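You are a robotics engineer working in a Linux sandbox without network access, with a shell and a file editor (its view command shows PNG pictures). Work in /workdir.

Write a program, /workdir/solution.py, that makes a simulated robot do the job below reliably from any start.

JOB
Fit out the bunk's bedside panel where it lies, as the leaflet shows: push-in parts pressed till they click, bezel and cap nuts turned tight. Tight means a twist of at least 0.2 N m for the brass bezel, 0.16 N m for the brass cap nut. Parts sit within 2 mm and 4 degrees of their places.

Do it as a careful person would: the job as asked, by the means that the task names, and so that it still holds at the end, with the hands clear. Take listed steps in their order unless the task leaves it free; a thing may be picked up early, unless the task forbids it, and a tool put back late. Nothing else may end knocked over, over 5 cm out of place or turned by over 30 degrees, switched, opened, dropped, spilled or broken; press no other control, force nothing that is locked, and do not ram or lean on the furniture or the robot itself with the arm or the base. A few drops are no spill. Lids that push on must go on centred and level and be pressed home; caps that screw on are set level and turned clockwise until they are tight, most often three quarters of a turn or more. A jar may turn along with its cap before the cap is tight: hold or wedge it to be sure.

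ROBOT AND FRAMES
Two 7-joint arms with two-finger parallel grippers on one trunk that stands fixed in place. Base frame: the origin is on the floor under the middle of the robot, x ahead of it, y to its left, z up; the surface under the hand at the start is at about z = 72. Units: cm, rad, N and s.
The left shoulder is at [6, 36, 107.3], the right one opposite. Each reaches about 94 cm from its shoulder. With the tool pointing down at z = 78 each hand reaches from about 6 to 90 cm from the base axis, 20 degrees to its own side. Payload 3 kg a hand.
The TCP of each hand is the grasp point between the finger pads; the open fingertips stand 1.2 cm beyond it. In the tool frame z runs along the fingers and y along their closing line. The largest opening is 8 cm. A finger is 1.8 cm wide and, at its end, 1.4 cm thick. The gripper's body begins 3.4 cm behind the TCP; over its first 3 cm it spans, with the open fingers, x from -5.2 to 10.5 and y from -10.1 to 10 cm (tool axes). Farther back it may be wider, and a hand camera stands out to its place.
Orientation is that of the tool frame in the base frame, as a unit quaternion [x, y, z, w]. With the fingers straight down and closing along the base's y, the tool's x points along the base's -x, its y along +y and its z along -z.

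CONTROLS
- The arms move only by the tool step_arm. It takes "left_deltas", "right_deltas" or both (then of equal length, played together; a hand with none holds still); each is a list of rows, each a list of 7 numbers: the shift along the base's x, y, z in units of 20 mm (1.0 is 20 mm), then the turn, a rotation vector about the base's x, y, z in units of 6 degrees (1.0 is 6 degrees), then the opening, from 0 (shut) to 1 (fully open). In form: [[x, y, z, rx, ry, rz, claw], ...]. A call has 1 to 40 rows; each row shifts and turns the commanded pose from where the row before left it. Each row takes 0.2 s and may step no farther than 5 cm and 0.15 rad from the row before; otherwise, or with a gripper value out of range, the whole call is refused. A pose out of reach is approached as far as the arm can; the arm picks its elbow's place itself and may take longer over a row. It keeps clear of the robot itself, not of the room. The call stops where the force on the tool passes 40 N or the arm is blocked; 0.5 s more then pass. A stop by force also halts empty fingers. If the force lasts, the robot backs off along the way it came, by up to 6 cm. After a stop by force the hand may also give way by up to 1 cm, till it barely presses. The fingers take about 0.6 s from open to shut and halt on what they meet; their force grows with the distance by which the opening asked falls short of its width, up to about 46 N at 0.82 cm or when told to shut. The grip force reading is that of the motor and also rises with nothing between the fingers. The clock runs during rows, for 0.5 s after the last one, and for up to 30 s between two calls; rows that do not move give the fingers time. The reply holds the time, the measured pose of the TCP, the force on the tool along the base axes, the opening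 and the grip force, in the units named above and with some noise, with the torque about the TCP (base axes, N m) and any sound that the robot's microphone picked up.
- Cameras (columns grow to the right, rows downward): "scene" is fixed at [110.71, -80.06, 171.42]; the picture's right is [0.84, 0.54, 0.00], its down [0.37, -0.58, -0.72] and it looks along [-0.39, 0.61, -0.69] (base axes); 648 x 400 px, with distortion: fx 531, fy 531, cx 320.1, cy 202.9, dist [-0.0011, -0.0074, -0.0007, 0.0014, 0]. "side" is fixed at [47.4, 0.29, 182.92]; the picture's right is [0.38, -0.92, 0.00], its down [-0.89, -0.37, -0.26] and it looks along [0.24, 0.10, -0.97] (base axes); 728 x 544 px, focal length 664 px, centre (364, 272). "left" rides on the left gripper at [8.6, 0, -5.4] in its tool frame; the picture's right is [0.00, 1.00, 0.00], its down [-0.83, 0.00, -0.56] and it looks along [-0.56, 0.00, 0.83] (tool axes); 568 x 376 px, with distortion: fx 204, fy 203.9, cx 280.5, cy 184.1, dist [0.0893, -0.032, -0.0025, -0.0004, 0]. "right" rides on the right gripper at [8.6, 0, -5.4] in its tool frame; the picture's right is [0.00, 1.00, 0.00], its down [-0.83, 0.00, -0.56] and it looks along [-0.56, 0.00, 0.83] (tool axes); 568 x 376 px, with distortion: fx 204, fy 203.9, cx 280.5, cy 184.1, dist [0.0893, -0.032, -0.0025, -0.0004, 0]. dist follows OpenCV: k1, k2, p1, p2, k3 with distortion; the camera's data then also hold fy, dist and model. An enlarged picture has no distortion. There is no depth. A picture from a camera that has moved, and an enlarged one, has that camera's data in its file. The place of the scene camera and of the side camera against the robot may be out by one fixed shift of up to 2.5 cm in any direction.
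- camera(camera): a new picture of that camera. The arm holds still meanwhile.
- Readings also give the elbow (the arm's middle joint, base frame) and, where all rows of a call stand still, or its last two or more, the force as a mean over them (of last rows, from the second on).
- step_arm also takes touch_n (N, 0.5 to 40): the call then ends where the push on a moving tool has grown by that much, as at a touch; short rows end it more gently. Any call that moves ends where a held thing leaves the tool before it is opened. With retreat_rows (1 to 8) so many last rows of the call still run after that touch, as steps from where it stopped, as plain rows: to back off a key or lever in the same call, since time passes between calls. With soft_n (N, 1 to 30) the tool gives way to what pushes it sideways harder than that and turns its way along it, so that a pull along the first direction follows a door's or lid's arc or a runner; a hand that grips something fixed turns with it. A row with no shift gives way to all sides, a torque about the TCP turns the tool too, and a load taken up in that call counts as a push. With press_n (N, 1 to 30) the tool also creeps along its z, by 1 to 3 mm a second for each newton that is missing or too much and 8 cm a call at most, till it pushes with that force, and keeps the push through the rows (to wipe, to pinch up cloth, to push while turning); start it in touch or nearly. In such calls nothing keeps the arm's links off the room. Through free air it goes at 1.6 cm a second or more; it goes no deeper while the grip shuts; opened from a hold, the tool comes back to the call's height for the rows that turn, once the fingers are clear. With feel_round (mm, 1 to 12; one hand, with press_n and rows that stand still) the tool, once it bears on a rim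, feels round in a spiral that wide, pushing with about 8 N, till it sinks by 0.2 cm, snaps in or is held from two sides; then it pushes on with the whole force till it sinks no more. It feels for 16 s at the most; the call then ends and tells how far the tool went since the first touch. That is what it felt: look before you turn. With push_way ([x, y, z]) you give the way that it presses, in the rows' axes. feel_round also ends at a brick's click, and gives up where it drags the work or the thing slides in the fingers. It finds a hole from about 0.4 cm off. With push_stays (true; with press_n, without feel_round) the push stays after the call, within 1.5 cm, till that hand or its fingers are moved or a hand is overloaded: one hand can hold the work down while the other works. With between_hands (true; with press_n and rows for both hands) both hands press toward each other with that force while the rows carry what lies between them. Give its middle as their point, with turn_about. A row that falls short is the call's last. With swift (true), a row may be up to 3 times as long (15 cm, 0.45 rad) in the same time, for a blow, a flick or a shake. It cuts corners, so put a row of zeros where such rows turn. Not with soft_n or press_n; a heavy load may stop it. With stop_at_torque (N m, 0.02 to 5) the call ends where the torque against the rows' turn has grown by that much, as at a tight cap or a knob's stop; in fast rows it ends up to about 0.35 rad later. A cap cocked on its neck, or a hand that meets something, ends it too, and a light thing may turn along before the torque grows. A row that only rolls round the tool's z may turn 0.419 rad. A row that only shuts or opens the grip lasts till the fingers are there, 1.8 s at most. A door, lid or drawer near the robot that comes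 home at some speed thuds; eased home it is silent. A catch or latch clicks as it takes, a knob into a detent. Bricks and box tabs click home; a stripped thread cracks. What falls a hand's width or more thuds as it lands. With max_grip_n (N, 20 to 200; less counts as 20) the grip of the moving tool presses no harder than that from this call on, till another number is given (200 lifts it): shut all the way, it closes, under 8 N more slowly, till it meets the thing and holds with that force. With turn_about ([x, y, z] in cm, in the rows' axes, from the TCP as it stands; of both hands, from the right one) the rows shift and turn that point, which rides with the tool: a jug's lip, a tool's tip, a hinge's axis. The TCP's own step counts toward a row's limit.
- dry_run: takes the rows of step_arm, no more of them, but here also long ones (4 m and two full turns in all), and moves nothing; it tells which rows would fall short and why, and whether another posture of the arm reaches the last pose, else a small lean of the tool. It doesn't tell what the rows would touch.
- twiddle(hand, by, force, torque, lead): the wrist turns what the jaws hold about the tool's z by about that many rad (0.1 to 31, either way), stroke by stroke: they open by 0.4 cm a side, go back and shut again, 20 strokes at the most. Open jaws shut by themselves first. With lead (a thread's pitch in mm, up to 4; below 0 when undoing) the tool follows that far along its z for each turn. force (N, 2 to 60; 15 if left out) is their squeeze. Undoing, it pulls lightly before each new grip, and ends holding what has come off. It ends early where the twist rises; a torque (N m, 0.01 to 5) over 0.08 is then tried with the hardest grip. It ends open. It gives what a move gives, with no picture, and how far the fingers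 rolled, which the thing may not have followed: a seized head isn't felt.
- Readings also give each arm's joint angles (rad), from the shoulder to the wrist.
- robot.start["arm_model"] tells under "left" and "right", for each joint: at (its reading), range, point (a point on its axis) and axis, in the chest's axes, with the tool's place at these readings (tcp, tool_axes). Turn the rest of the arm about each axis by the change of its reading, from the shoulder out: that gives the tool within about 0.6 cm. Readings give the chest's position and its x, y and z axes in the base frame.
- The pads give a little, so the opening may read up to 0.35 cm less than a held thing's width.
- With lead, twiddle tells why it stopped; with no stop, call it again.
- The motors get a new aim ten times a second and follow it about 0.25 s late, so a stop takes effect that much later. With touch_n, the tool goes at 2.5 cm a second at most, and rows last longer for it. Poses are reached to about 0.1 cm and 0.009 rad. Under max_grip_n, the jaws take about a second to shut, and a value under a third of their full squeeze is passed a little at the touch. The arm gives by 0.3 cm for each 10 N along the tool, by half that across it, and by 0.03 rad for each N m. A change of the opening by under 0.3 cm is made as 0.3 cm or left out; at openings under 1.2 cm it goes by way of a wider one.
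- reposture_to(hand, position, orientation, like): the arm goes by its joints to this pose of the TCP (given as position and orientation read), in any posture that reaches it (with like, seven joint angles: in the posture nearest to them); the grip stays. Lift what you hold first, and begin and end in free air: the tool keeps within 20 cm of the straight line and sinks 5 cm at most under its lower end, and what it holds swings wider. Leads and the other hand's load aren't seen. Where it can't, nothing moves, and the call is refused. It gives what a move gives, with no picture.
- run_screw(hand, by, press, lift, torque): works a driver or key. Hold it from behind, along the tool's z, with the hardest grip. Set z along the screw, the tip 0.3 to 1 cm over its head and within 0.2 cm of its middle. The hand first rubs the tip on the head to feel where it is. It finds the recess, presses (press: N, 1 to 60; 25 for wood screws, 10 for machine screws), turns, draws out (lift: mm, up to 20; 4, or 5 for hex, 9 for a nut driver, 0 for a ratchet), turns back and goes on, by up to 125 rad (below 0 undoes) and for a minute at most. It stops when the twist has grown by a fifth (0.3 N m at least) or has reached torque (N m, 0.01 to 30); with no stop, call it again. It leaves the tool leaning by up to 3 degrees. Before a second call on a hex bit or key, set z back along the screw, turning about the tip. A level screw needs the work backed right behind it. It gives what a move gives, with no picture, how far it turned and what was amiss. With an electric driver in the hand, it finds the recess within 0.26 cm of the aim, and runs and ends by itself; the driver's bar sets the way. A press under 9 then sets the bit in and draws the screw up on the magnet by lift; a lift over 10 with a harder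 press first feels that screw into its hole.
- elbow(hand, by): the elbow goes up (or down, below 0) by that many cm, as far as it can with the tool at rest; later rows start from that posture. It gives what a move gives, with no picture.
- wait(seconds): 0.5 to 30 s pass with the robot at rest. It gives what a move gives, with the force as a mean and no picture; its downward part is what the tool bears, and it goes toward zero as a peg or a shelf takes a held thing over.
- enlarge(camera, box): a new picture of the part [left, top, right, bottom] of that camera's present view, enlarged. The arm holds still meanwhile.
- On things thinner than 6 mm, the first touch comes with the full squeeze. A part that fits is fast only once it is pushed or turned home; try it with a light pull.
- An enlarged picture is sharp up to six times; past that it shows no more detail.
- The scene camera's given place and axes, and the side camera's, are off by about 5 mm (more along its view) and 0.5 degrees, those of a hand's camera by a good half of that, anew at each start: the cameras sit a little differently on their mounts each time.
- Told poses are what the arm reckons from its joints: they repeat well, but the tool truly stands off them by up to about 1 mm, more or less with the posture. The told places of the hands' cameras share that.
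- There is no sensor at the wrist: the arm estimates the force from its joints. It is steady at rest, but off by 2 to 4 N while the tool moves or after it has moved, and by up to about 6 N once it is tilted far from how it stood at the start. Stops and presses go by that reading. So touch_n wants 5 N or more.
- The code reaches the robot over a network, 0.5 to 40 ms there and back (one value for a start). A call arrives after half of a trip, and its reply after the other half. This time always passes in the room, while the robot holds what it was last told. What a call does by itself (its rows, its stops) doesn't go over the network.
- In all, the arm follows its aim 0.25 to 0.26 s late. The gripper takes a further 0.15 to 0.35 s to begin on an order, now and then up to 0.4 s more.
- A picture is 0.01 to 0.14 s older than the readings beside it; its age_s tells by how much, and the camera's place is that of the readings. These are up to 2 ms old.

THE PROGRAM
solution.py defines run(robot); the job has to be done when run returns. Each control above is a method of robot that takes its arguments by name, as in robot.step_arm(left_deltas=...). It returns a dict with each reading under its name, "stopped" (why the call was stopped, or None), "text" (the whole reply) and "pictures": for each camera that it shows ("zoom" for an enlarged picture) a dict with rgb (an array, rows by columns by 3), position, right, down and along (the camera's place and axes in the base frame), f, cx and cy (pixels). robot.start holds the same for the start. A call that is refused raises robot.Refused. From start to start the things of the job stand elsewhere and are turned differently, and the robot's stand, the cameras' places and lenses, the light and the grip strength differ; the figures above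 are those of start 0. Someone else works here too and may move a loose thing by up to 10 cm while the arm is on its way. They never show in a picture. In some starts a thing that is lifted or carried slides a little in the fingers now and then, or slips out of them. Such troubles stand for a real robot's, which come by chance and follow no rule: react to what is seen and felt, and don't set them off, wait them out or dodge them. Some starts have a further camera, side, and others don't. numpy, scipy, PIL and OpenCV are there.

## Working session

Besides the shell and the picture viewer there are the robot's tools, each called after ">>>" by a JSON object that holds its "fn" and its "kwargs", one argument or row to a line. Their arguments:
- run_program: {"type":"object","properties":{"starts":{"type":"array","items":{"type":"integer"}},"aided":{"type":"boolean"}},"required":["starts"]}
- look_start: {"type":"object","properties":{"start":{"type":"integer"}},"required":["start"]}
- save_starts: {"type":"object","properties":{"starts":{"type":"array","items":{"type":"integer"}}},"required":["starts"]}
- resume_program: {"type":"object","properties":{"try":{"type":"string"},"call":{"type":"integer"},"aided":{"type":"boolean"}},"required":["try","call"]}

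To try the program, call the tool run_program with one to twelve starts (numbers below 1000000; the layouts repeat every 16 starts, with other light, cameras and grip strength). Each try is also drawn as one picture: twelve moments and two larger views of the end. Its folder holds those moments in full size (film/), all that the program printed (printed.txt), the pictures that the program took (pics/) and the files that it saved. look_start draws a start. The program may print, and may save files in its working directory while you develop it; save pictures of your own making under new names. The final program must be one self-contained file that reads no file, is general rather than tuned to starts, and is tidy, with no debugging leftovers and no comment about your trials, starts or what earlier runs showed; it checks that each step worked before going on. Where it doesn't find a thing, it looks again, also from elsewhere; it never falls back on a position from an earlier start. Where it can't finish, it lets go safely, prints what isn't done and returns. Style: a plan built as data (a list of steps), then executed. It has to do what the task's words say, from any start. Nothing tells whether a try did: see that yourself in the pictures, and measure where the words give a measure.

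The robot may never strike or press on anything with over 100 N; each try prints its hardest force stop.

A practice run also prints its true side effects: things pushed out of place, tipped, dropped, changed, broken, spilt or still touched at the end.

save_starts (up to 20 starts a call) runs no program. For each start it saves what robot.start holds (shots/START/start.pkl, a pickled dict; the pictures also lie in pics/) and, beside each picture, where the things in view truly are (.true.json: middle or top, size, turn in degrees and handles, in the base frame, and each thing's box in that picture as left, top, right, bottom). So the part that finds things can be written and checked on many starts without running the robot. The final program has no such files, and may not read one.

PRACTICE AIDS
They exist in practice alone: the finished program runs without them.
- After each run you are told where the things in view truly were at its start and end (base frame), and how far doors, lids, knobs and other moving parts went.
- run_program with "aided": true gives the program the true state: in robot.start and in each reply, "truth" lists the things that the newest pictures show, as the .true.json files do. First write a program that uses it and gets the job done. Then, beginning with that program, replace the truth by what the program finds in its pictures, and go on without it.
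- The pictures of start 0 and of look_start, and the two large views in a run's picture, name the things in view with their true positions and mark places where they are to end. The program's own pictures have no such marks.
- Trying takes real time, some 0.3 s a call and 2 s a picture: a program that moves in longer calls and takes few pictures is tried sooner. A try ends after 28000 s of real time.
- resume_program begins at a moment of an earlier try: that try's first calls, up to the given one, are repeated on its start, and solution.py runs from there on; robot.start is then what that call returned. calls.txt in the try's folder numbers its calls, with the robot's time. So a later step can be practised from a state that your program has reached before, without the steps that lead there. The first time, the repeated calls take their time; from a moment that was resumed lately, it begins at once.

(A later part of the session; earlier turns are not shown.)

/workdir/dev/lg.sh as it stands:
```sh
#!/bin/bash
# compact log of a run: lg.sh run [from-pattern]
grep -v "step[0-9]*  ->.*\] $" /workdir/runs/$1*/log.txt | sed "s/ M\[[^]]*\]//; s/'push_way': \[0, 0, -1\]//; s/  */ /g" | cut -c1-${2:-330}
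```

```bash
cd /workdir && dev/lg.sh 012 230
```

```text
=== STEP 2 rocker insert
MOVE rocker insert r g[1.38 0.02 2.69] w2.45 | [87.41 -9.23 74.22] y-174.0 t-26.2 r-0.0 -> put [ 62.95 -10.66 77.36] y-91.8 t-26.2 r-0.2 cost 21.1 ROUGH
 #126 v059 r zoom6.0 
 fit ['rocker insert'] views[59] shift[-0.08 -0.05 0.03] turn[ 0.03 -0.02 -0.21] q0.87 len1329 
 fit ['rocker insert'] views[59] shift[-0.02 -0. 0.03] turn[ 0.02 0.02 -0.01] q0.67 len1462 
 doubts [-3.34]
 #128 v060 r zoom4.8 
 fit ['rocker insert'] views[60] shift[0.01 0.01 0.01] turn[ 0.04 -0. 0.01] q0.96 len1443 
 fit ['rocker insert'] views[60] shift[-0.02 -0. 0. ] turn[ 0.03 -0.02 -0.01] q0.67 len1740 
 doubts [-7.27]
 #130 195s r step3 {'touch_n': 10} -> [87.36 -9.27 74.34] y-174.3 t-26.4 r0.1 w3.45 F[ 0. 0.5 -0.9] 
 #137 211s r step5 {'touch_n': 7} -> [ 63.05 -10.66 77.33] y-91.5 t-26.2 r0.3 w2.30 F[-0.3 2.7 2.5] 
MOVE rocker insert r g[0.9 0. 1.8] w2.40 | [63.07 -9.8 76.88] y90.0 t30.0 r0.0 -> put [ 63.41 -10.26 76.98] y-60.0 t-60.0 r0.0 cost 12.9
 #142 v061 r zoom4.8 
 fit ['rocker insert'] views[61] shift[-0.06 0.07 0.04] turn[ 0.03 0.04 -1.38] q0.85 len1669 
 fit ['rocker insert'] views[61] shift[-0. -0.02 0.01] turn[-0.02 0.03 0.02] q0.80 len1454 
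 doubts [-9.67]
 #144 v062 r zoom5.5 
 fit ['rocker insert'] views[62] shift[ 0.03 -0.01 0.02] turn[-0.03 0.07 -0.04] q0.76 len2257 
 fit ['rocker insert'] views[62] shift[-0. -0.02 -0. ] turn[0.01 0.01 0. ] q0.61 len2243 
 doubts [-13.07]
 #146 232s r step4 {'touch_n': 10} -> [63.06 -9.76 76.95] y88.4 t29.8 r0.2 w3.35 F[ 0. 0.9 -0.2] 
 #152 v063 r zoom4.5 
 fit ['rocker insert'] views[63] shift[0.05 0.01 0.05] turn[ 0.12 0.13 -0.04] q0.79 len1937 
 fit ['rocker insert'] views[63] shift[0.05 0.01 0.05] turn[ 0.14 0.15 -0.04] q0.79 len1936 
 #154 244s r step5 {'touch_n': 7} -> [ 63.43 -10.35 76.95] y-60.4 t-60.1 r-0.2 w2.30 F[-1.4 0.5 4.8] 
MOVE rocker insert l g[ 0. -0.45 3.3 ] w1.60 | [62.56 -9.71 78.48] y30.0 t0.0 r0.0 -> SEAT [77.01 0.54 77.23] y-0.0 t-0.0 r0.0 cost 6.3
 #159 v064 l zoom5.9 
 fit ['rocker insert'] views[64] shift[-0.05 0.05 0.04] turn[ 0. 0.05 -0.14] q0.72 len1357 
 fit ['rocker insert'] views[64] shift[-0. -0. 0.03] turn[-0. 0.02 -0.01] q0.72 len1383 
 doubts [-12.85]
 #161 v065 l zoom4.8 
 fit ['rocker insert'] views[65] shift[-0. -0.03 -0. ] turn[ 0.03 -0.04 0.05] q0.72 len1511 
 fit ['rocker insert'] views[65] shift[0.01 0. 0.02] turn[-0.05 0.11 0.01] q0.65 len1386 
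 doubts [-14.55]
 #163 261s l step3 {'touch_n': 10} -> [62.49 -9.68 78.54] y30.0 t-0.1 r0.1 w2.60 F[-2.2 1. 1.5] 
 #167 v066 l zoom3.0 
 fit ['rocker insert'] views[66] shift[-0. -0.02 -0.02] turn[ 0.09 0.25 -0. ] q0.54 len773 
 fit ['rocker insert'] views[66] shift[ 0.04 0. -0.26] turn[ 0.12 5.53 -0.11] q0.61 len840 
 fit ['panel', 'mounting frame'] views[66] shift[ 0.21 -0.11 0. ] turn[-0. 0. 0.06] q0.88 len2284 
 #169 v067 l zoom3.2 
 fit ['rocker insert'] views[67] shift[0.01 0.02 0.03] turn[ 0.05 -0.21 -0.06] q0.59 len901 
 fit ['rocker insert'] views[67] shift[-0. 0.01 0.05] turn[ 0.12 -0.52 -0.11] q0.59 len888 
 fit ['panel', 'mounting frame'] views[67] shift[0. 0.01 0. ] turn[-0. 0. -0.09] q0.81 len2272 
 #171 270s l step7 {'touch_n': 8} -> [77.25 0.42 79.2 ] y-0.5 t5.5 r0.1 w1.50 F[-1.7 1.5 -0.1] stopped in row 3 (left hand): TOUCH; 
 depth -0.16 of 2.0 room -0.28
 #172 272s l step8 {'press_n': 8, , 'soft_n': 3} -> [77.24 0.42 79.19] y-0.5 t5.8 r0.3 w1.50 F[-3.8 2.3 8. ] 
 depth -0.15 of 2.0 room -0.28
 #173 289s l step4 {'press_n': 10, 'feel_round': 3, } -> [77.11 0.63 79.01] y-1.0 t5.2 r-0.5 w1.50 F[-7.2 5.2 10.7] the left tool went since the first touch: [-0.15, 0.2, -0.19]
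 depth 0.03 of 2.0 room -0.28
 #174 291s l step6 {'press_n': 3, , 'soft_n': 3} -> [77. 0.62 78.99] y0.0 t5.2 r-0.5 w1.50 F[-2.1 1.1 2.7] 
 #177 v068 l zoom2.9 
 fit ['rocker insert'] views[68] shift[-0.16 0.01 -0.07] turn[-0.08 -0.41 0.06] q0.54 len784 
 fit ['rocker insert'] views[68] shift[-0.01 0.01 0.1 ] turn[ -0.02 -10.63 0.05] q0.61 len741 
 fit ['panel', 'mounting frame'] views[68] shift[ 0.17 0.05 -0. ] turn[-0. 0. 0.02] q0.86 len2954 
 #179 v069 l zoom3.2 
 fit ['rocker insert'] views[69] shift[-0.01 0. -0. ] turn[-0.02 -0.1 -0.01] q0.55 len880 
 fit ['rocker insert'] views[69] shift[0.13 0.01 0.19] turn[ 0.04 -10.4 -0.06] q0.63 len837 
 fit ['panel', 'mounting frame'] views[69] shift[0.04 0.01 0. ] turn[-0. 0. -0.04] q0.83 len2238 
 #181 297s l step7 {'touch_n': 8} -> [77.11 0.58 78.98] y-0.0 t5.0 r0.0 w1.50 F[-2. 0. 2.8] stopped in row 3 (left hand): TOUCH; 
 depth -0.03 of 2.0 room -0.35
 #182 299s l step8 {'press_n': 8, , 'soft_n': 3} -> [77.1 0.59 78.97] y0.1 t5.4 r-0.1 w1.50 F[-3.4 -0.6 7.7] 
 depth -0.02 of 2.0 room -0.35
 #183 310s l step4 {'press_n': 10, 'feel_round': 3, } -> [76.53 0.54 78.67] y-0.1 t4.0 r0.2 w1.50 F[-0.8 1.4 2.6] the left tool went since the first touch: [-0.57, -0.03, -0.31]|stopped in row 4 (left hand): it sank and bears agai
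 depth 0.28 of 2.0 room -0.35
 #184 312s l step6 {'press_n': 3, , 'soft_n': 3} -> [76.53 0.54 78.67] y-0.1 t4.0 r0.2 w1.50 F[-0.9 1.8 2.6] 
 #187 v070 l zoom2.9 
 fit ['rocker insert'] views[70] shift[-0.04 -0.02 -0.01] turn[ 0.02 -0.73 0. ] q0.54 len783 
 fit ['rocker insert'] views[70] shift[ 0.05 -0.02 0.14] turn[ 0.09 -7.91 -0.03] q0.58 len730 
 fit ['panel', 'mounting frame'] views[70] shift[-0.02 0.06 -0. ] turn[-0. 0. 0.02] q0.87 len2398 
 #189 v071 l zoom3.2 
 fit ['rocker insert'] views[71] shift[ 0.02 0.01 -0. ] turn[ 0.03 0.06 -0.04] q0.54 len890 
 fit ['rocker insert'] views[71] shift[ 0.02 0. -0.01] turn[ 0.07 0.05 -0.04] q0.55 len891 
 fit ['panel', 'mounting frame'] views[71] shift[ 0.02 -0.03 0. ] turn[-0. 0. -0.] q0.79 len1819 
 #191 318s l step7 {'touch_n': 8} -> [76.81 0.59 78.91] y-0.1 t4.1 r0.2 w1.50 F[-0.8 1.5 2.8] stopped in row 3 (left hand): TOUCH; 
 depth 0.03 of 2.0 room -0.36
 #192 320s l step8 {'press_n': 8, , 'soft_n': 3} -> [76.85 0.57 78.91] y0.2 t4.5 r-0.0 w1.50 F[-4. -0.2 9.1] 
 depth 0.03 of 2.0 room -0.36
 #193 337s l step4 {'press_n': 10, 'feel_round': 3, } -> [76.45 0.42 78.49] y-0.6 t5.7 r0.4 w1.50 F[0.6 6. 7.3] the left tool went since the first touch: [-0.39, -0.14, -0.43]
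 depth 0.45 of 2.0 room -0.36
 #194 338s l step6 {'press_n': 3, , 'soft_n': 3} -> [76.38 0.38 78.52] y-0.8 t5.3 r0.4 w1.50 F[-1.5 5.2 3.5] 
TROUBLE the rocker insert did not go into its hole
 #199 345s l step4 {'touch_n': 7} -> [69.93 -1.28 78.43] y-30.5 t4.2 r0.3 w1.50 F[-0.9 1.3 2.9] stopped in row 4 (left hand): TOUCH; 
 #200 346s l step3 {'touch_n': 7} -> [69.95 -1.26 78.42] y-30.0 t4.4 r0.1 w1.50 F[-3. 0. 7.8] 
 #206 v072 l zoom1.0 
 #207 v073 l zoom6.2 
 #209 v074 l zoom1.0 
 #210 v075 l zoom5.9 
 identify white 13 at[57.52 33.8 74.88]: lamp module [58.01 33.1 74.03] up[ 1. -0. -0.] x-122 z-122 score5.7 cover0.25 q0.31 sight0.96 good=False 1.8s
 #211 v076 l zoom6.3 
 #212 v077 l zoom6.3 
 #213 v078 l zoom6.1 
 #214 v079 l zoom5.9 
 #215 v080 l zoom6.0 
 #216 v081 l zoom6.1 
 identify white 1 at[63.01 25.37 74.24]: lamp module [62.4 23.58 73.46] up[0. 0. 1.] x0 z-111 score1.8 cover0.13 q0.32 sight0.34 good=False 1.2s
 #217 v082 l zoom6.1 
 #218 v083 l zoom6.1 
 #219 v084 l zoom6.2 
 #220 v085 l zoom6.1 
 #221 v086 l zoom5.9 
 #222 v087 l zoom6.1 
 #223 v088 l zoom6.2 
 identify white 1 at[60.99 69.41 72.03]: None 0.2s
 #224 v089 l zoom6.0 
 #225 v090 l zoom6.2 
 #226 v091 l zoom6.0 
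 #227 v092 l zoom6.1 
 #228 v093 l zoom6.0 
 identify white 1 at[77.78 33.59 80.13]: lamp module [80.53 30.34 74.03] up[ 1. -0. -0.] x-90 z-90 score1.0 cover0.08 q0.33 sight0.58 good=False 1.4s
 #229 v094 l zoom6.0 
 #232 v095 r zoom1.0 
 #233 v096 r zoom6.0 
 identify white 6 at[59.33 -6.26 72.46]: rocker insert [ 60.39 -11.22 73.51] up[ 0. -0. -1.] x-0 z74 score4.5 cover0.18 q0.53 sight0.62 good=False 1.7s
 #234 v097 r zoom5.5 
 identify white 1 at[51.9 -8.72 72.03]: None 0.2s
 #235 v098 r zoom6.2 
 identify white 5 at[ 55.95 -33.91 72.03]: lamp module [ 56.5 -35.24 74.03] up[ 1. -0. 0.] x-143 z37 score-0.2 cover0.30 q0.11 sight0.99 good=False 1.5s
 #236 v099 r zoom6.0 
 #237 v100 r zoom6.3 
 identify white 1 at[ 63. -12.33 74.23]: rocker insert [ 62.31 -11.2 73.25] up[-0. 1. -0.] x90 z0 score2.3 cover-0.13 q0.72 sight0.31 good=False 1.4s
 #238 v101 r zoom6.3 
 identify white 7 at[ 52.34 -32.56 72.03]: lamp module [ 54.07 -33.38 74.03] up[1. 0. 0.] x-2 z178 score0.6 cover0.29 q0.11 sight0.99 good=False 1.4s
 #239 v102 r zoom6.1 
 identify white 3 at[ 61.48 -25.76 72.03]: lamp module [ 61.01 -27.65 74.03] up[ 1. -0. 0.] x-86 z90 score-5.1 cover0.16 q0.04 sight0.99 good=False 1.3s
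 #240 v103 r zoom6.1 
 identify white 1 at[ 61.71 -30.94 72.03]: lamp module [ 61.41 -32.8 74.03] up[ 1. -0. -0.] x2 z2 score3.7 cover0.10 q0.39 sight0.99 good=False 1.3s
 #241 v104 r zoom6.2 
 identify white 4 at[ 57.46 -46.4 72.03]: lamp module [ 58.01 -46.63 74.03] up[ 1. 0. -0.] x-120 z-120 score-2.0 cover0.26 q0.01 sight0.90 good=False 1.3s
 #242 v105 r zoom6.0 
 #243 v106 r zoom6.1 
 identify white 3 at[ 57.44 -46.36 72.03]: lamp module [ 57.83 -46.02 74.03] up[ 1. 0. -0.] x165 z165 score-4.7 cover0.20 q0.01 sight0.99 good=False 1.3s
 #246 v107 l zoom1.0 
 #247 v108 l zoom6.2 
 identify white 9 at[56.9 33.92 74.99]: lamp module [57.84 34.4 74.03] up[ 1. -0. -0.] x134 z134 score4.4 cover0.21 q0.30 sight0.94 good=False 1.3s
 #248 v109 l zoom4.6 
 #249 v110 l zoom6.4 
 #250 v111 l zoom6.3 
 #251 v112 l zoom6.2 
 identify white 2 at[77.84 43.39 79.98]: None 0.2s
 #252 v113 l zoom6.2 
 #253 v114 l zoom6.3 
 identify white 1 at[ 78.44 -23.09 73.83]: opal lens [ 78.6 -20.84 74.46] up[-0. -0. 1.] x-0 z88 score1.3 cover0.13 q0.18 sight1.00 good=False 1.9s
 #254 v115 l zoom6.2 
 #255 v116 l zoom6.2 
 identify white 1 at[ 86.1 -23.31 73.46]: None 0.2s
 #256 v117 l zoom6.1 
 #257 v118 l zoom6.3 
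 identify white 1 at[ 84.83 -29.36 73.63]: lamp module [ 83.45 -30.08 74.04] up[1. 0. 0.] x-41 z140 score-5.6 cover-0.02 q0.17 sight0.39 good=False 0.4s
 #258 v119 l zoom6.2 
 #259 v120 l zoom6.0 
 identify white 1 at[77.77 33.37 80.11]: lamp module [80.53 36.88 74.03] up[ 1. -0. 0.] x-89 z91 score-0.3 cover0.05 q0.27 sight0.57 good=False 1.1s
 #260 v121 l zoom6.1 
 identify white 6 at[60.22 23.76 74.19]: lamp module [61.54 24.29 74.03] up[1. 0. 0.] x-94 z86 score5.7 cover0.27 q0.38 sight0.92 good=False 1.4s
 #261 v122 l zoom6.3 
 identify white 1 at[ 78.43 -23.08 73.83]: opal lens [ 79.06 -23.24 74.48] up[-0. -0. 1.] x0 z23 score2.4 cover0.17 q0.20 sight0.64 good=False 1.8s
 #262 v123 l zoom6.1 
 #265 v124 r zoom1.0 
 #266 v125 r zoom3.2 
 identify white 8 at[55.13 6.31 72.05]: None 0.6s
 #267 v126 r zoom6.2 
 identify white 11 at[ 60.68 -11.09 74.04]: rocker insert [ 60.33 -10.19 73.23] up[0. 1. 0.] x-180 z90 score6.2 cover0.36 q0.72 sight0.70 good=True 1.8s
```

```bash
cd /workdir; ls; wc -l src/*.py dev/*.py; cat src/a_geom.py src/b_parts.py src/b_plan.py
```

```text
dev
pics
runs
shots
solution.py
src
start0
   264 src/a_geom.py
   143 src/b_parts.py
    41 src/b_plan.py
   260 src/c_vision.py
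   242 src/d_world.py
   149 src/e_arm.py
   324 src/f_planner.py
   137 src/g_bench.py
   111 src/h_hands.py
   159 src/i_fitting.py
   191 dev/a_geom.py
    24 dev/d1.py
    12 dev/dev_starts.py
    20 dev/dev_starts2.py
    45 dev/dimfit.py
    25 dev/e1.py
    42 dev/e2.py
    30 dev/e3.py
    18 dev/e4.py
    13 dev/g_fix.py
    11 dev/g_fix2.py
    21 dev/g_hand.py
    11 dev/g_lay.py
    21 dev/g_panel.py
    11 dev/g_panel2.py
    12 dev/g_panel3.py
     8 dev/g_panel4.py
    40 dev/g_parts.py
    28 dev/g_parts2.py
     7 dev/g_parts3.py
    17 dev/g_parts4.py
    16 dev/g_parts5.py
    95 dev/gfit.py
    77 dev/hooks.py
    44 dev/kin.py
    53 dev/lib.py
    10 dev/mont.py
     3 dev/r_survey.py
     5 dev/r_x1.py
     7 dev/show.py
    17 dev/t_cal.py
    22 dev/t_col.py
     6 dev/t_col2.py
     9 dev/t_far.py
    31 dev/t_find.py
    14 dev/t_leaf.py
    43 dev/t_plan.py
    12 dev/t_post.py
    15 dev/t_rack.py
    72 dev/xlib.py
  2988 total
import itertools
from dataclasses import dataclass, field
from functools import cache, cached_property

import cv2
import numpy as np
from scipy.spatial.transform import Rotation

# ---------------------------------------------------------------- geometry

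X, Y, Z = np.eye(3)


def unit(v):
    v = np.asarray(v, float)
    return v / np.maximum(np.linalg.norm(v, axis=-1, keepdims=True), 1e-12)


def norm(v):
    return np.linalg.norm(v, axis=-1)


def turn(axis, degrees):
    """The rotation matrix of a turn about an axis."""
    return cv2.Rodrigues(unit(axis) * np.radians(degrees))[0]


def rotvec(R):
    return Rotation.from_matrix(R).as_rotvec()


def pose(p=(0, 0, 0), R=np.eye(3)):
    T = np.eye(4)
    T[:3, :3], T[:3, 3] = R, p
    return T


def placed(x=0.0, y=0.0, z=0.0, yaw=0.0):
    return pose((x, y, z), turn(Z, yaw))


def inv(T):
    return pose(-T[:3, :3].T @ T[:3, 3], T[:3, :3].T)


def apply(T, points):
    """Points carried by one pose, or by each of a stack of poses."""
    points = np.asarray(points, float)
    shift = T[..., None, :3, 3] if points.ndim > 1 else T[..., :3, 3]
    return points @ np.swapaxes(T[..., :3, :3], -1, -2) + shift


def shifted(T, d):
    return pose(T[:3, 3] + d, T[:3, :3])


def raised(T, dz):
    return shifted(T, dz * Z)


def motion(twist):
    """The pose made of a shift and a rotation vector, or a stack of them."""
    twist = np.asarray(twist, float)
    T = np.zeros(twist.shape[:-1] + (4, 4))
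    T[..., :3, :3] = Rotation.from_rotvec(twist[..., 3:]).as_matrix()
    T[..., :3, 3], T[..., 3, 3] = twist[..., :3], 1
    return T


def angle_between(a, b):
    return np.degrees(np.arccos(np.clip((unit(a) * unit(b)).sum(-1), -1, 1)))


def heading(v):
    return np.degrees(np.arctan2(v[..., 1], v[..., 0]))


def wrapped(degrees):
    return (degrees + 180) % 360 - 180


def grid(*axes):
    return np.stack(np.meshgrid(*axes, indexing="ij"), -1).reshape(-1, len(axes)).astype(float)


def spread(low, high, step):
    """Evenly spaced values from low to high, at most a step apart."""
    return np.linspace(low, high, int(np.ceil((high - low) / step - 1e-9)) + 1)


def fractions(length, spacing, least=1):
    n = max(least, int(length / spacing + 0.437))
    return (np.arange(n) + 0.5) / n


def along(a, b, spacing):
    t = fractions(norm(b - a), spacing)[:, None]
    return a + t * (b - a), np.tile(unit(b - a), (len(t), 1))


# ------------------------------------------------------------------ shapes

@dataclass
class Piece:
    """A box or a round piece along z, whose half sizes may taper from z0 to z1."""
    round: bool
    centre: tuple
    z0: float
    z1: float
    low: tuple
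    high: tuple
    cut: bool = False
    creases: bool = True

    def half(self, z):
        t = np.clip((z - self.z0) / (self.z1 - self.z0), 0, 1)
        return [a + (b - a) * t for a, b in zip(self.low, self.high)]

    def distance(self, P):
        x, y, z = P[..., 0] - self.centre[0], P[..., 1] - self.centre[1], P[..., 2]
        a, b = self.low if self.low == self.high else self.half(z)
        side = np.hypot(x, y) - a if self.round else np.maximum(np.abs(x) - a, np.abs(y) - b)
        return np.maximum(side, np.maximum(self.z0 - z, z - self.z1))

    def span(self, origin, ray):
        """Where rays enter the piece and where they leave it."""
        x, y, z = (origin - [*self.centre, self.z0]).T
        dx, dy, dz = ray.T
        height = self.z1 - self.z0
        slopes = [(b - a) / height for a, b in zip(self.low, self.high)]
        walls = [(-dz, z), (dz, height - z)]
        enter, leave = np.full(len(ray), -1e9), np.full(len(ray), 1e9)
        if self.round:
            r, dr = self.low[0] + slopes[0] * z, slopes[0] * dz
            a, b, c = dx * dx + dy * dy - dr * dr + 1e-14, x * dx + y * dy - r * dr, x * x + y * y - r * r
            root = np.sqrt(np.maximum(b * b - a * c, 0))
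            first, second = (-b - root) / a, (-b + root) / a
            enter = np.where((a > 0) | (dr > 0), first, enter)
            leave = np.where((a > 0) | (dr < 0), second, leave)
        else:
            for p, d, half, slope in zip((x, y), (dx, dy), self.low, slopes):
                walls += [(side * d - slope * dz, half + slope * z - side * p) for side in (1, -1)]
        for rate, room in walls:
            t = room / (rate + 1e-14)
            enter = np.where(rate <= -1e-14, np.maximum(enter, t), enter)
            leave = np.where(rate > -1e-14, np.minimum(leave, t), leave)
        return enter, leave

    def corners(self, z):
        a, b = self.half(z)
        return np.array([[a, b, z], [-a, b, z], [-a, -b, z], [a, -b, z]]) + [*self.centre, 0]

    def edges(self, spacing):
        """Points on the piece's edges with their tangents."""
        if self.round:
            for z, r in ((self.z0, self.low[0]), (self.z1, self.high[0])):
                t = 2 * np.pi * fractions(2 * np.pi * r, spacing, 12)
                c, s = np.cos(t), np.sin(t)
                yield np.c_[r * c, r * s, 0 * t + z] + [*self.centre, 0], np.c_[-s, c, 0 * t]
        else:
            low, high = self.corners(self.z0), self.corners(self.z1)
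            for i in range(4):
                for a, b in ((low[i - 1], low[i]), (high[i - 1], high[i]), (low[i], high[i])):
                    yield along(a, b, spacing)

    def limbs(self, eye, spacing):
        """Points on the two lines along which a round piece turns away from the eye."""
        r0, r1 = self.low[0], self.high[0]
        e = eye - [*self.centre, self.z0]
        c = (r0 + (r1 - r0) / (self.z1 - self.z0) * e[2]) / max(np.hypot(*e[:2]), 1e-9)
        if abs(c) < 1:
            for t in np.arctan2(e[1], e[0]) + np.arccos(c) * np.array([1, -1]):
                u = np.array([np.cos(t), np.sin(t), 0])
                yield along(r0 * u + [*self.centre, self.z0], r1 * u + [*self.centre, self.z1], spacing)


def box(sx, sy, z0, z1, at=(0, 0), foot=0.0, **kind):
    """A box; its foot is smaller than its top by `foot` on every side."""
    return Piece(False, at, z0, z1, (sx / 2 - foot, sy / 2 - foot), (sx / 2, sy / 2), **kind)


def disc(r, z0, z1, at=(0, 0), top=None, **kind):
    top = r if top is None else top
    return Piece(True, at, z0, z1, (r, r), (top, top), **kind)


def lathe(*profile, **kind):
    return [disc(r0, z0, z1, top=r1, **kind) for (z0, r0), (z1, r1) in zip(profile, profile[1:])]


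class Shape:
    """A rigid thing made of pieces that are added or cut away in their order."""

    def __init__(self, *pieces, spacing=0.2):
        self.pieces, self.spacing = pieces, spacing
        self.corners = np.vstack([p.corners(z) for p in pieces if not p.cut for z in (p.z0, p.z1)])
        self.low, self.high = self.corners.min(0), self.corners.max(0)
        self.middle = (self.low + self.high) / 2
        self.radius = norm(self.high - self.low) / 2

    @cached_property
    def creases(self):
        """Points on the shape's sharp edges, with their tangents."""
        edges = [e for p in self.pieces if p.creases for e in p.edges(self.spacing)]
        P, D = (np.vstack(part) for part in zip(*edges))
        u = unit(np.cross(D, [0.31, 0.53, 0.79]))
        t = np.linspace(0, 2 * np.pi, 36, endpoint=False)[:, None, None]
        filled = (self.distance(P + 0.02 * (np.cos(t) * u + np.sin(t) * np.cross(D, u))) < 0).mean(0)
        first = np.zeros(len(P), bool)
        first[np.unique(np.round(P, 3) + 0.0, axis=0, return_index=True)[1]] = True
        keep = first & (abs(filled - 0.5) > 0.1) & (abs(filled - 0.5) < 0.45)
        return P[keep], D[keep]

    @cached_property
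    def hull(self):
        """Points on the edges of the solid pieces."""
        return np.vstack([P for p in self.pieces if not p.cut for P, _ in p.edges(0.5)])

    def distance(self, P):
        """A signed distance to the surface, below zero inside."""
        d = np.full(P.shape[:-1], 1e3)
        for piece in self.pieces:
            d = np.maximum(d, -piece.distance(P)) if piece.cut else np.minimum(d, piece.distance(P))
        return d

    def outline(self, eye):
        """Points of all creases and limbs for an eye in the shape's frame, hidden or not."""
        limbs = [e for p in self.pieces if p.round and not p.cut for e in p.limbs(eye, self.spacing)]
        limbs = [(p, d) for p, d in limbs if np.abs(self.distance(p)).max() < 0.01]
        return [np.vstack(part) for part in zip(self.creases, *limbs)]

    def cast(self, origin, ray):
        """How far unit rays go until they meet the shape."""
        origin = np.broadcast_to(origin, ray.shape)
        to_middle = self.middle - origin
        near = (to_middle ** 2).sum(1) - np.maximum((to_middle * ray).sum(1), 0) ** 2 < self.radius ** 2
        spans = [piece.span(origin[near], ray[near]) for piece in self.pieces]
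        t = np.array([span[piece.cut] for piece, span in zip(self.pieces, spans)]) + 1e-4
        solid = np.zeros(t.shape, bool)
        for piece, (enter, leave) in zip(self.pieces, spans):
            within = (t > enter) & (t < leave)
            solid = solid & ~within if piece.cut else solid | within
        depth = np.full(len(ray), np.inf)
        depth[near] = np.where(solid & (t > 0), t, np.inf).min(0)
        return depth


@dataclass(eq=False)
class Body:
    """A shape at a pose in the base frame; the pose is None while it is not known."""
    name: str
    shape: Shape
    colour: str
    pose: np.ndarray = None

    @property
    def middle(self):
        return apply(self.pose, self.shape.middle)

    def at(self, T):
        return Body(self.name, self.shape, self.colour, T)

    def cast(self, origin, ray):
        return self.shape.cast(apply(inv(self.pose), origin), ray @ self.pose[:3, :3])


# ---------------------------------------------- the things of the job, in cm

LAMP_AT, SWITCH_AT = (5.0, 10.5), (5.5, -9.0)
MORTISES_AT = (-6.75, 15.0), (-6.75, -5.0)
PEG_HOLES_AT = (-6.2, -10.0), (-6.2, -15.0)
POCKETS = (-3.02, 1.6, 2.4), (-0.21, 2.0, 2.0), (2.9, 2.38, 2.38)
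PANEL_HEIGHT = 3.15


def bore(r, z0, z1, at=(0, 0), lead=0.1):
    """A round hole with a lead-in at its top."""
    return [disc(r, z0, z1 - lead, at, cut=True), disc(r, z1 - lead, z1, at, r + lead, cut=True, creases=False)]


def pin(z0, z1, at=(0, 0)):
    return [disc(0.3, z0, z1 - 0.08, at), disc(0.3, z1 - 0.08, z1, at, 0.22)]


def insert(sx, sy, *more):
    return Shape(box(sx, sy, 0, 0.12, foot=0.12), box(sx, sy, 0.12, 2.9), *more, spacing=0.1)


def bracket(side):
    return Shape(box(1.0, 3.6, -1.4, -1.25, foot=0.12), box(1.0, 3.6, -1.25, 0), box(1.8, 6.5, 0, 5),
                 box(0.7, 1.09, 0, 5, (0.55 * side, -2), cut=True), disc(0.3, 5, 7, (0, 2)))


PANEL = Shape(box(22, 36, -1.9, 0), *bore(2.33, -1.9, 0, LAMP_AT), box(3.54, 9.34, -1.9, 0, SWITCH_AT, cut=True),
              *[box(3.65, 1.045, -1.4, 0, at, cut=True) for at in MORTISES_AT],
              *[piece for at in PEG_HOLES_AT for piece in bore(0.61, -1.4, 0, at)], spacing=0.25)
JIG = Shape(box(25, 4.4, 0, 2.2, (0, 17.4)), box(25, 4.4, 0, 2.2, (0, -17.4)), spacing=1)
RACK = Shape(box(12, 21, 0, 1.9), spacing=0.5)
RACK_SLOTS = {"left ledge bracket": placed(-3, 5, 1.9, -90), "right ledge bracket": placed(-3, -5, 1.9, -90),
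              "ledge board": placed(4.5, 0, 0.4, -90)}
BLOCK = Shape(box(5, 9, 0, 1.8), *bore(0.64, 0.4, 1.8, (0, 2.4)), *bore(0.64, 0.4, 1.8, (0, -2.4)))
LEAFLET = Shape(Piece(False, (14.1, 0), 0, 26.5, (14.1, 21.25), (0.05, 21.25)), spacing=1)


@dataclass(eq=False)
class Kind:
    """What a part looks like, how it can lie and how it can be held."""
    shape: Shape
    colour: str
    ups: list           # the directions of its own that can point up when it lies; the usual one first
    pinches: list       # (closing line, points for the TCP), with the widest opening where that is limited
    round: bool = False
    alike: list = field(default_factory=list)     # turns after which it fits just as well
    mistakes: list = field(default_factory=list)  # turns about its middle after which it only looks nearly the same

    @cached_property
    def rests(self):
        """Its poses on a surface at height 0, with its middle over the origin."""
        rests = []
        for up in unit(self.ups):
            R = turn(np.cross(up, Z) if abs(up[2]) < 1 else X, angle_between(up, Z))
            x, y, _ = R @ self.shape.middle
            rests.append(pose((-x, -y, -(self.shape.hull @ up).min()), R))
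        return rests


def turned(shape, colour, heights, ups, offsets=(0,)):
    pinches = [(Y, grid(offsets, [0], heights)), (Z, grid([0, 0.4, 0.8], [0], [shape.middle[2]]))]
    return Kind(shape, colour, ups, pinches, round=True)


def boxy(shape, colour, ups, mistakes=()):
    offsets = np.array([-0.9, -0.45, 0, 0.45, 0.9])
    heights = [1.45, 1.8, 2.3, 2.8, 3.3]
    pinches = [(Y, grid(offsets, [0], heights)), (X, grid([0], offsets, heights)),
               (Z, grid(offsets, offsets, [shape.middle[2]]))]
    return Kind(shape, colour, ups, pinches, mistakes=mistakes)


def holed(top, *pieces, depth, room):
    holes = [box(a + room, b + room, top - depth, top, (x, 0), cut=True) for x, a, b in POCKETS]
    return Shape(*pieces, *holes)


HALF_TURN = [turn(Z, 180)]
KINDS = {
    "light can": turned(
        Shape(disc(2.18, 0, 0.12, top=2.3), disc(2.3, 0.12, 2.4), disc(2.85, 2.4, 2.7), disc(2.3, 2.7, 3.8),
              disc(2.12, 2.0, 3.7, cut=True, creases=False), disc(2.12, 3.7, 3.8, cut=True)),
        "black", [1.4, 1.9, 2.5, 3.0, 3.5, 3.8, 4.1], [Z, -Z, (1, 0, 0.24)], (0, 0.6)),
    "lamp module": turned(
        Shape(*lathe((0, 1.88), (0.12, 2.0), (2.66, 2.0), (2.78, 1.88)), disc(1.6, 2.78, 2.805), disc(0.68, 2.805, 2.83)),
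        "metal", [-0.2, 0.6, 1.4, 2.0, 2.6, 3.1], [Z, -Z, X], (0, 0.6)),
    "opal lens": turned(
        Shape(disc(2.3, 0, 1.11), disc(2.3, 1.11, 1.3, top=0.8, creases=False), disc(2.12, 0, 0.8, cut=True)),
        "white", [-0.6, -0.3, 1.4, 1.55, 1.7], [Z, -Z], (0, 0.6)),
    "brass bezel": turned(
        Shape(disc(2.9, 0, 2.62), disc(2.9, 2.62, 2.97, top=2.7), disc(2.45, 0, 2.7, cut=True),
              disc(1.89, 2.7, 2.97, cut=True)),
        "brass", [0.4, 1.2, 1.8, 2.3], [Z, -Z, X], (0, 0.6)),
    "dimmer knob": turned(
        Shape(disc(1.1, 0, 1.37), disc(1.1, 1.37, 1.57, top=0.98), disc(0.3, 0, 1.0, cut=True), spacing=0.1),
        "black", [-0.2, 0.15, 0.8, 1.4, 1.7], [Z, -Z, X], (0, 0.6)),
    "brass cap nut": turned(
        Shape(disc(0.8, 0, 0.39), disc(1.25, 0.39, 1.39),
              *lathe((1.39, 1.25), (1.62, 0.95), (1.76, 0.55), (1.8, 0.15), creases=False),
              disc(0.31, 0, 1.2, cut=True), spacing=0.1),
        "brass", [0.0, 0.35, 0.9, 1.4, 1.7], [Z, -Z, X], (0, 0.6)),
    "peg": turned(
        Shape(disc(0.48, 0, 0.12, top=0.6, creases=False), disc(0.6, 0.12, 1.4), disc(0.9, 1.4, 1.8, top=0.88),
              *lathe((1.8, 0.88), (2.4, 0.68), (3.2, 0.6), (4.2, 0.53), (5.4, 0.53), creases=False),
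              *lathe((5.4, 0.53), (5.7, 1.1), (6.2, 1.1), (6.6, 0.68)), spacing=0.12),
        "brown", [4.0, 5.9, 6.3], [(1, 0, 0.05), Z, -Z], (0, 0.45, 0.7)),
    "rocker insert": boxy(
        insert(1.6, 2.4, box(1.2, 1.81, 2.9, 3.0)), "white", [X, Z, -Z, Y], [turn(X, 180)]),
    "charging insert": boxy(
        insert(2.0, 2.0, *[box(0.93, 0.33, 2.87, 2.9, (0, y), cut=True) for y in (-0.4, 0.4)]),
        "blue", [X, Z, -Z, Y], [turn(X, 180), turn(Z, 90)]),
    "dimmer insert": boxy(
        insert(2.36, 2.36, *pin(2.9, 3.9)), "black", [X, Z]),
    "mounting frame": Kind(
        holed(3.4, box(9.3, 3.5, 0, 0.12, foot=0.12), box(9.3, 3.5, 0.12, 2.65),
              box(10.6, 4.4, 2.65, 3.4), depth=2.0, room=0.05),
        "orange", [Z, -Z, (0, 1, 0.17), (0, -1, 0.17)],
        [(Y, grid([-1.5, 0, 1.5], [0], [0.4, 1.5, 2.4, 3.2, 4.05, 4.3])),
         (Z, grid([-1.6, 1.3], [-1.5, 0, 1.5], [1.7])), (X, grid([4.7], [-0.35, 0, 0.35], [3.9, 4.2]), 0.7)]),
    "switch cover": Kind(
        holed(1.17, box(11.6, 5.2, 0, 1.17), box(10.75, 4.55, 0, 0.89, cut=True), depth=0.28, room=0.17),
        "brass", [Z, -Z],
        [(Y, grid([-1.5, 0, 1.5], [0], [-0.6, -0.3, 1.4, 1.55, 1.7])),
         (X, grid([5.0], [-0.35, 0, 0.35], [1.4, 1.7]), 0.7)]),
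    "left ledge bracket": Kind(
        bracket(1), "wood", [X, -X, Y, -Y],
        [(X, grid([0], [-0.4, 0.4], [2.5, 3.8, 4.5])), (Y, grid([-0.6, 0, 0.6], [0], [2.5, 3.8, 4.5]))]),
    "right ledge bracket": Kind(
        bracket(-1), "wood", [X, -X, Y, -Y],
        [(X, grid([0], [-0.4, 0.4], [2.5, 3.8, 4.5])), (Y, grid([-0.6, 0, 0.6], [0], [2.5, 3.8, 4.5]))]),
    "ledge board": Kind(
        Shape(box(19.3, 1.0, 0, 5.0), spacing=0.25), "wood", [Z, Y, -Y],
        [(Y, grid([-2.5, 0, 2.5], [0], [2.5, 3.5, 4.3])), (Z, grid([-2.5, 0, 2.5], [-0.9, 0, 0.9], [2.5]))],
        alike=HALF_TURN),
    "book bar": Kind(
        Shape(box(22.4, 1.8, 0, 1.0), *bore(0.34, 0, 1, (10, 0)), *bore(0.34, 0, 1, (-10, 0))),
        "brown", [Z, Y],
        [(Y, grid([-5, -3, 0, 3, 5], [0], [-0.4, 0.5, 1.4, 1.6])), (Z, grid([-3, 0, 3], [-0.7, 0, 0.7], [0.5]))],
        alike=HALF_TURN),
}


# ----------------------------------------------------------------- the plan

@dataclass
class Step:
    """One part to fit. Poses and points are in the panel's frame, whose origin is the middle of its top."""
    part: str
    seat: np.ndarray    # the part's pose when it is home
    travel: float       # how far it goes from first entering until it is home
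    how: str = "click"  # "click", "lay" or "screw"
    hold: float = 0.0   # how far it has to be in before it may be let go
    press: tuple = None  # its height where fingertips can press it home, and their opening for that
    torque: float = 0.0
    pitch: float = 0.0  # mm


def seat(at, z, dx=0.0, dy=0.0):
    return placed(at[0] + dx, at[1] + dy, z, -90)


PLAN = [
    Step("mounting frame", seat(SWITCH_AT, -2.65), 2.65, hold=1.2, press=(3.4, 2.4)),
    Step("light can", seat(LAMP_AT, -2.4), 2.4, hold=1.2, press=(3.8, 3.0)),
    Step("rocker insert", seat(SWITCH_AT, -1.25, dy=3.02), 2.0, hold=1.0, press=(2.9, 0)),
    Step("charging insert", seat(SWITCH_AT, -1.25, dy=0.21), 2.0, hold=1.0, press=(2.9, 0)),
    Step("dimmer insert", seat(SWITCH_AT, -1.25, dy=-2.9), 2.0, hold=1.0, press=(2.9, 1.25)),
    Step("lamp module", seat(LAMP_AT, -0.4), 1.8, hold=1.0, press=(2.8, 0)),
    Step("switch cover", seat(SWITCH_AT, 0.0), 0.9, hold=0.5, press=(1.17, 2.9)),
    Step("opal lens", seat(LAMP_AT, 1.6), 0.8, hold=0.4, press=(1.3, 0)),
    Step("dimmer knob", seat(SWITCH_AT, 1.7, dy=-2.9), 0.95, hold=0.5, press=(1.57, 0)),
    Step("brass bezel", seat(LAMP_AT, 0.3), 2.4, "screw", hold=1.0, torque=0.2, pitch=2.0),
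    Step("left ledge bracket", seat(MORTISES_AT[0], 0.0), 1.4, hold=0.9, press=(5, 0)),
    Step("right ledge bracket", seat(MORTISES_AT[1], 0.0), 1.4, hold=0.9, press=(5, 0)),
    Step("ledge board", seat((-8.75, 5.0), 0.0), 5.0, hold=3.0, press=(5, 0)),
    Step("book bar", seat((-4.75, 5.0), 5.0), 2.0, "lay", hold=1.2),
    Step("brass cap nut", seat(MORTISES_AT[0], 6.0, dx=2.0), 1.0, "screw", hold=0.1, torque=0.16, pitch=1.0),
    Step("brass cap nut", seat(MORTISES_AT[1], 6.0, dx=2.0), 1.0, "screw", hold=0.1, torque=0.16, pitch=1.0),
    Step("peg", seat(PEG_HOLES_AT[0], -1.4), 1.4, hold=0.8, press=(6.6, 0)),
    Step("peg", seat(PEG_HOLES_AT[1], -1.4), 1.4, hold=0.8, press=(6.6, 0)),
]
```

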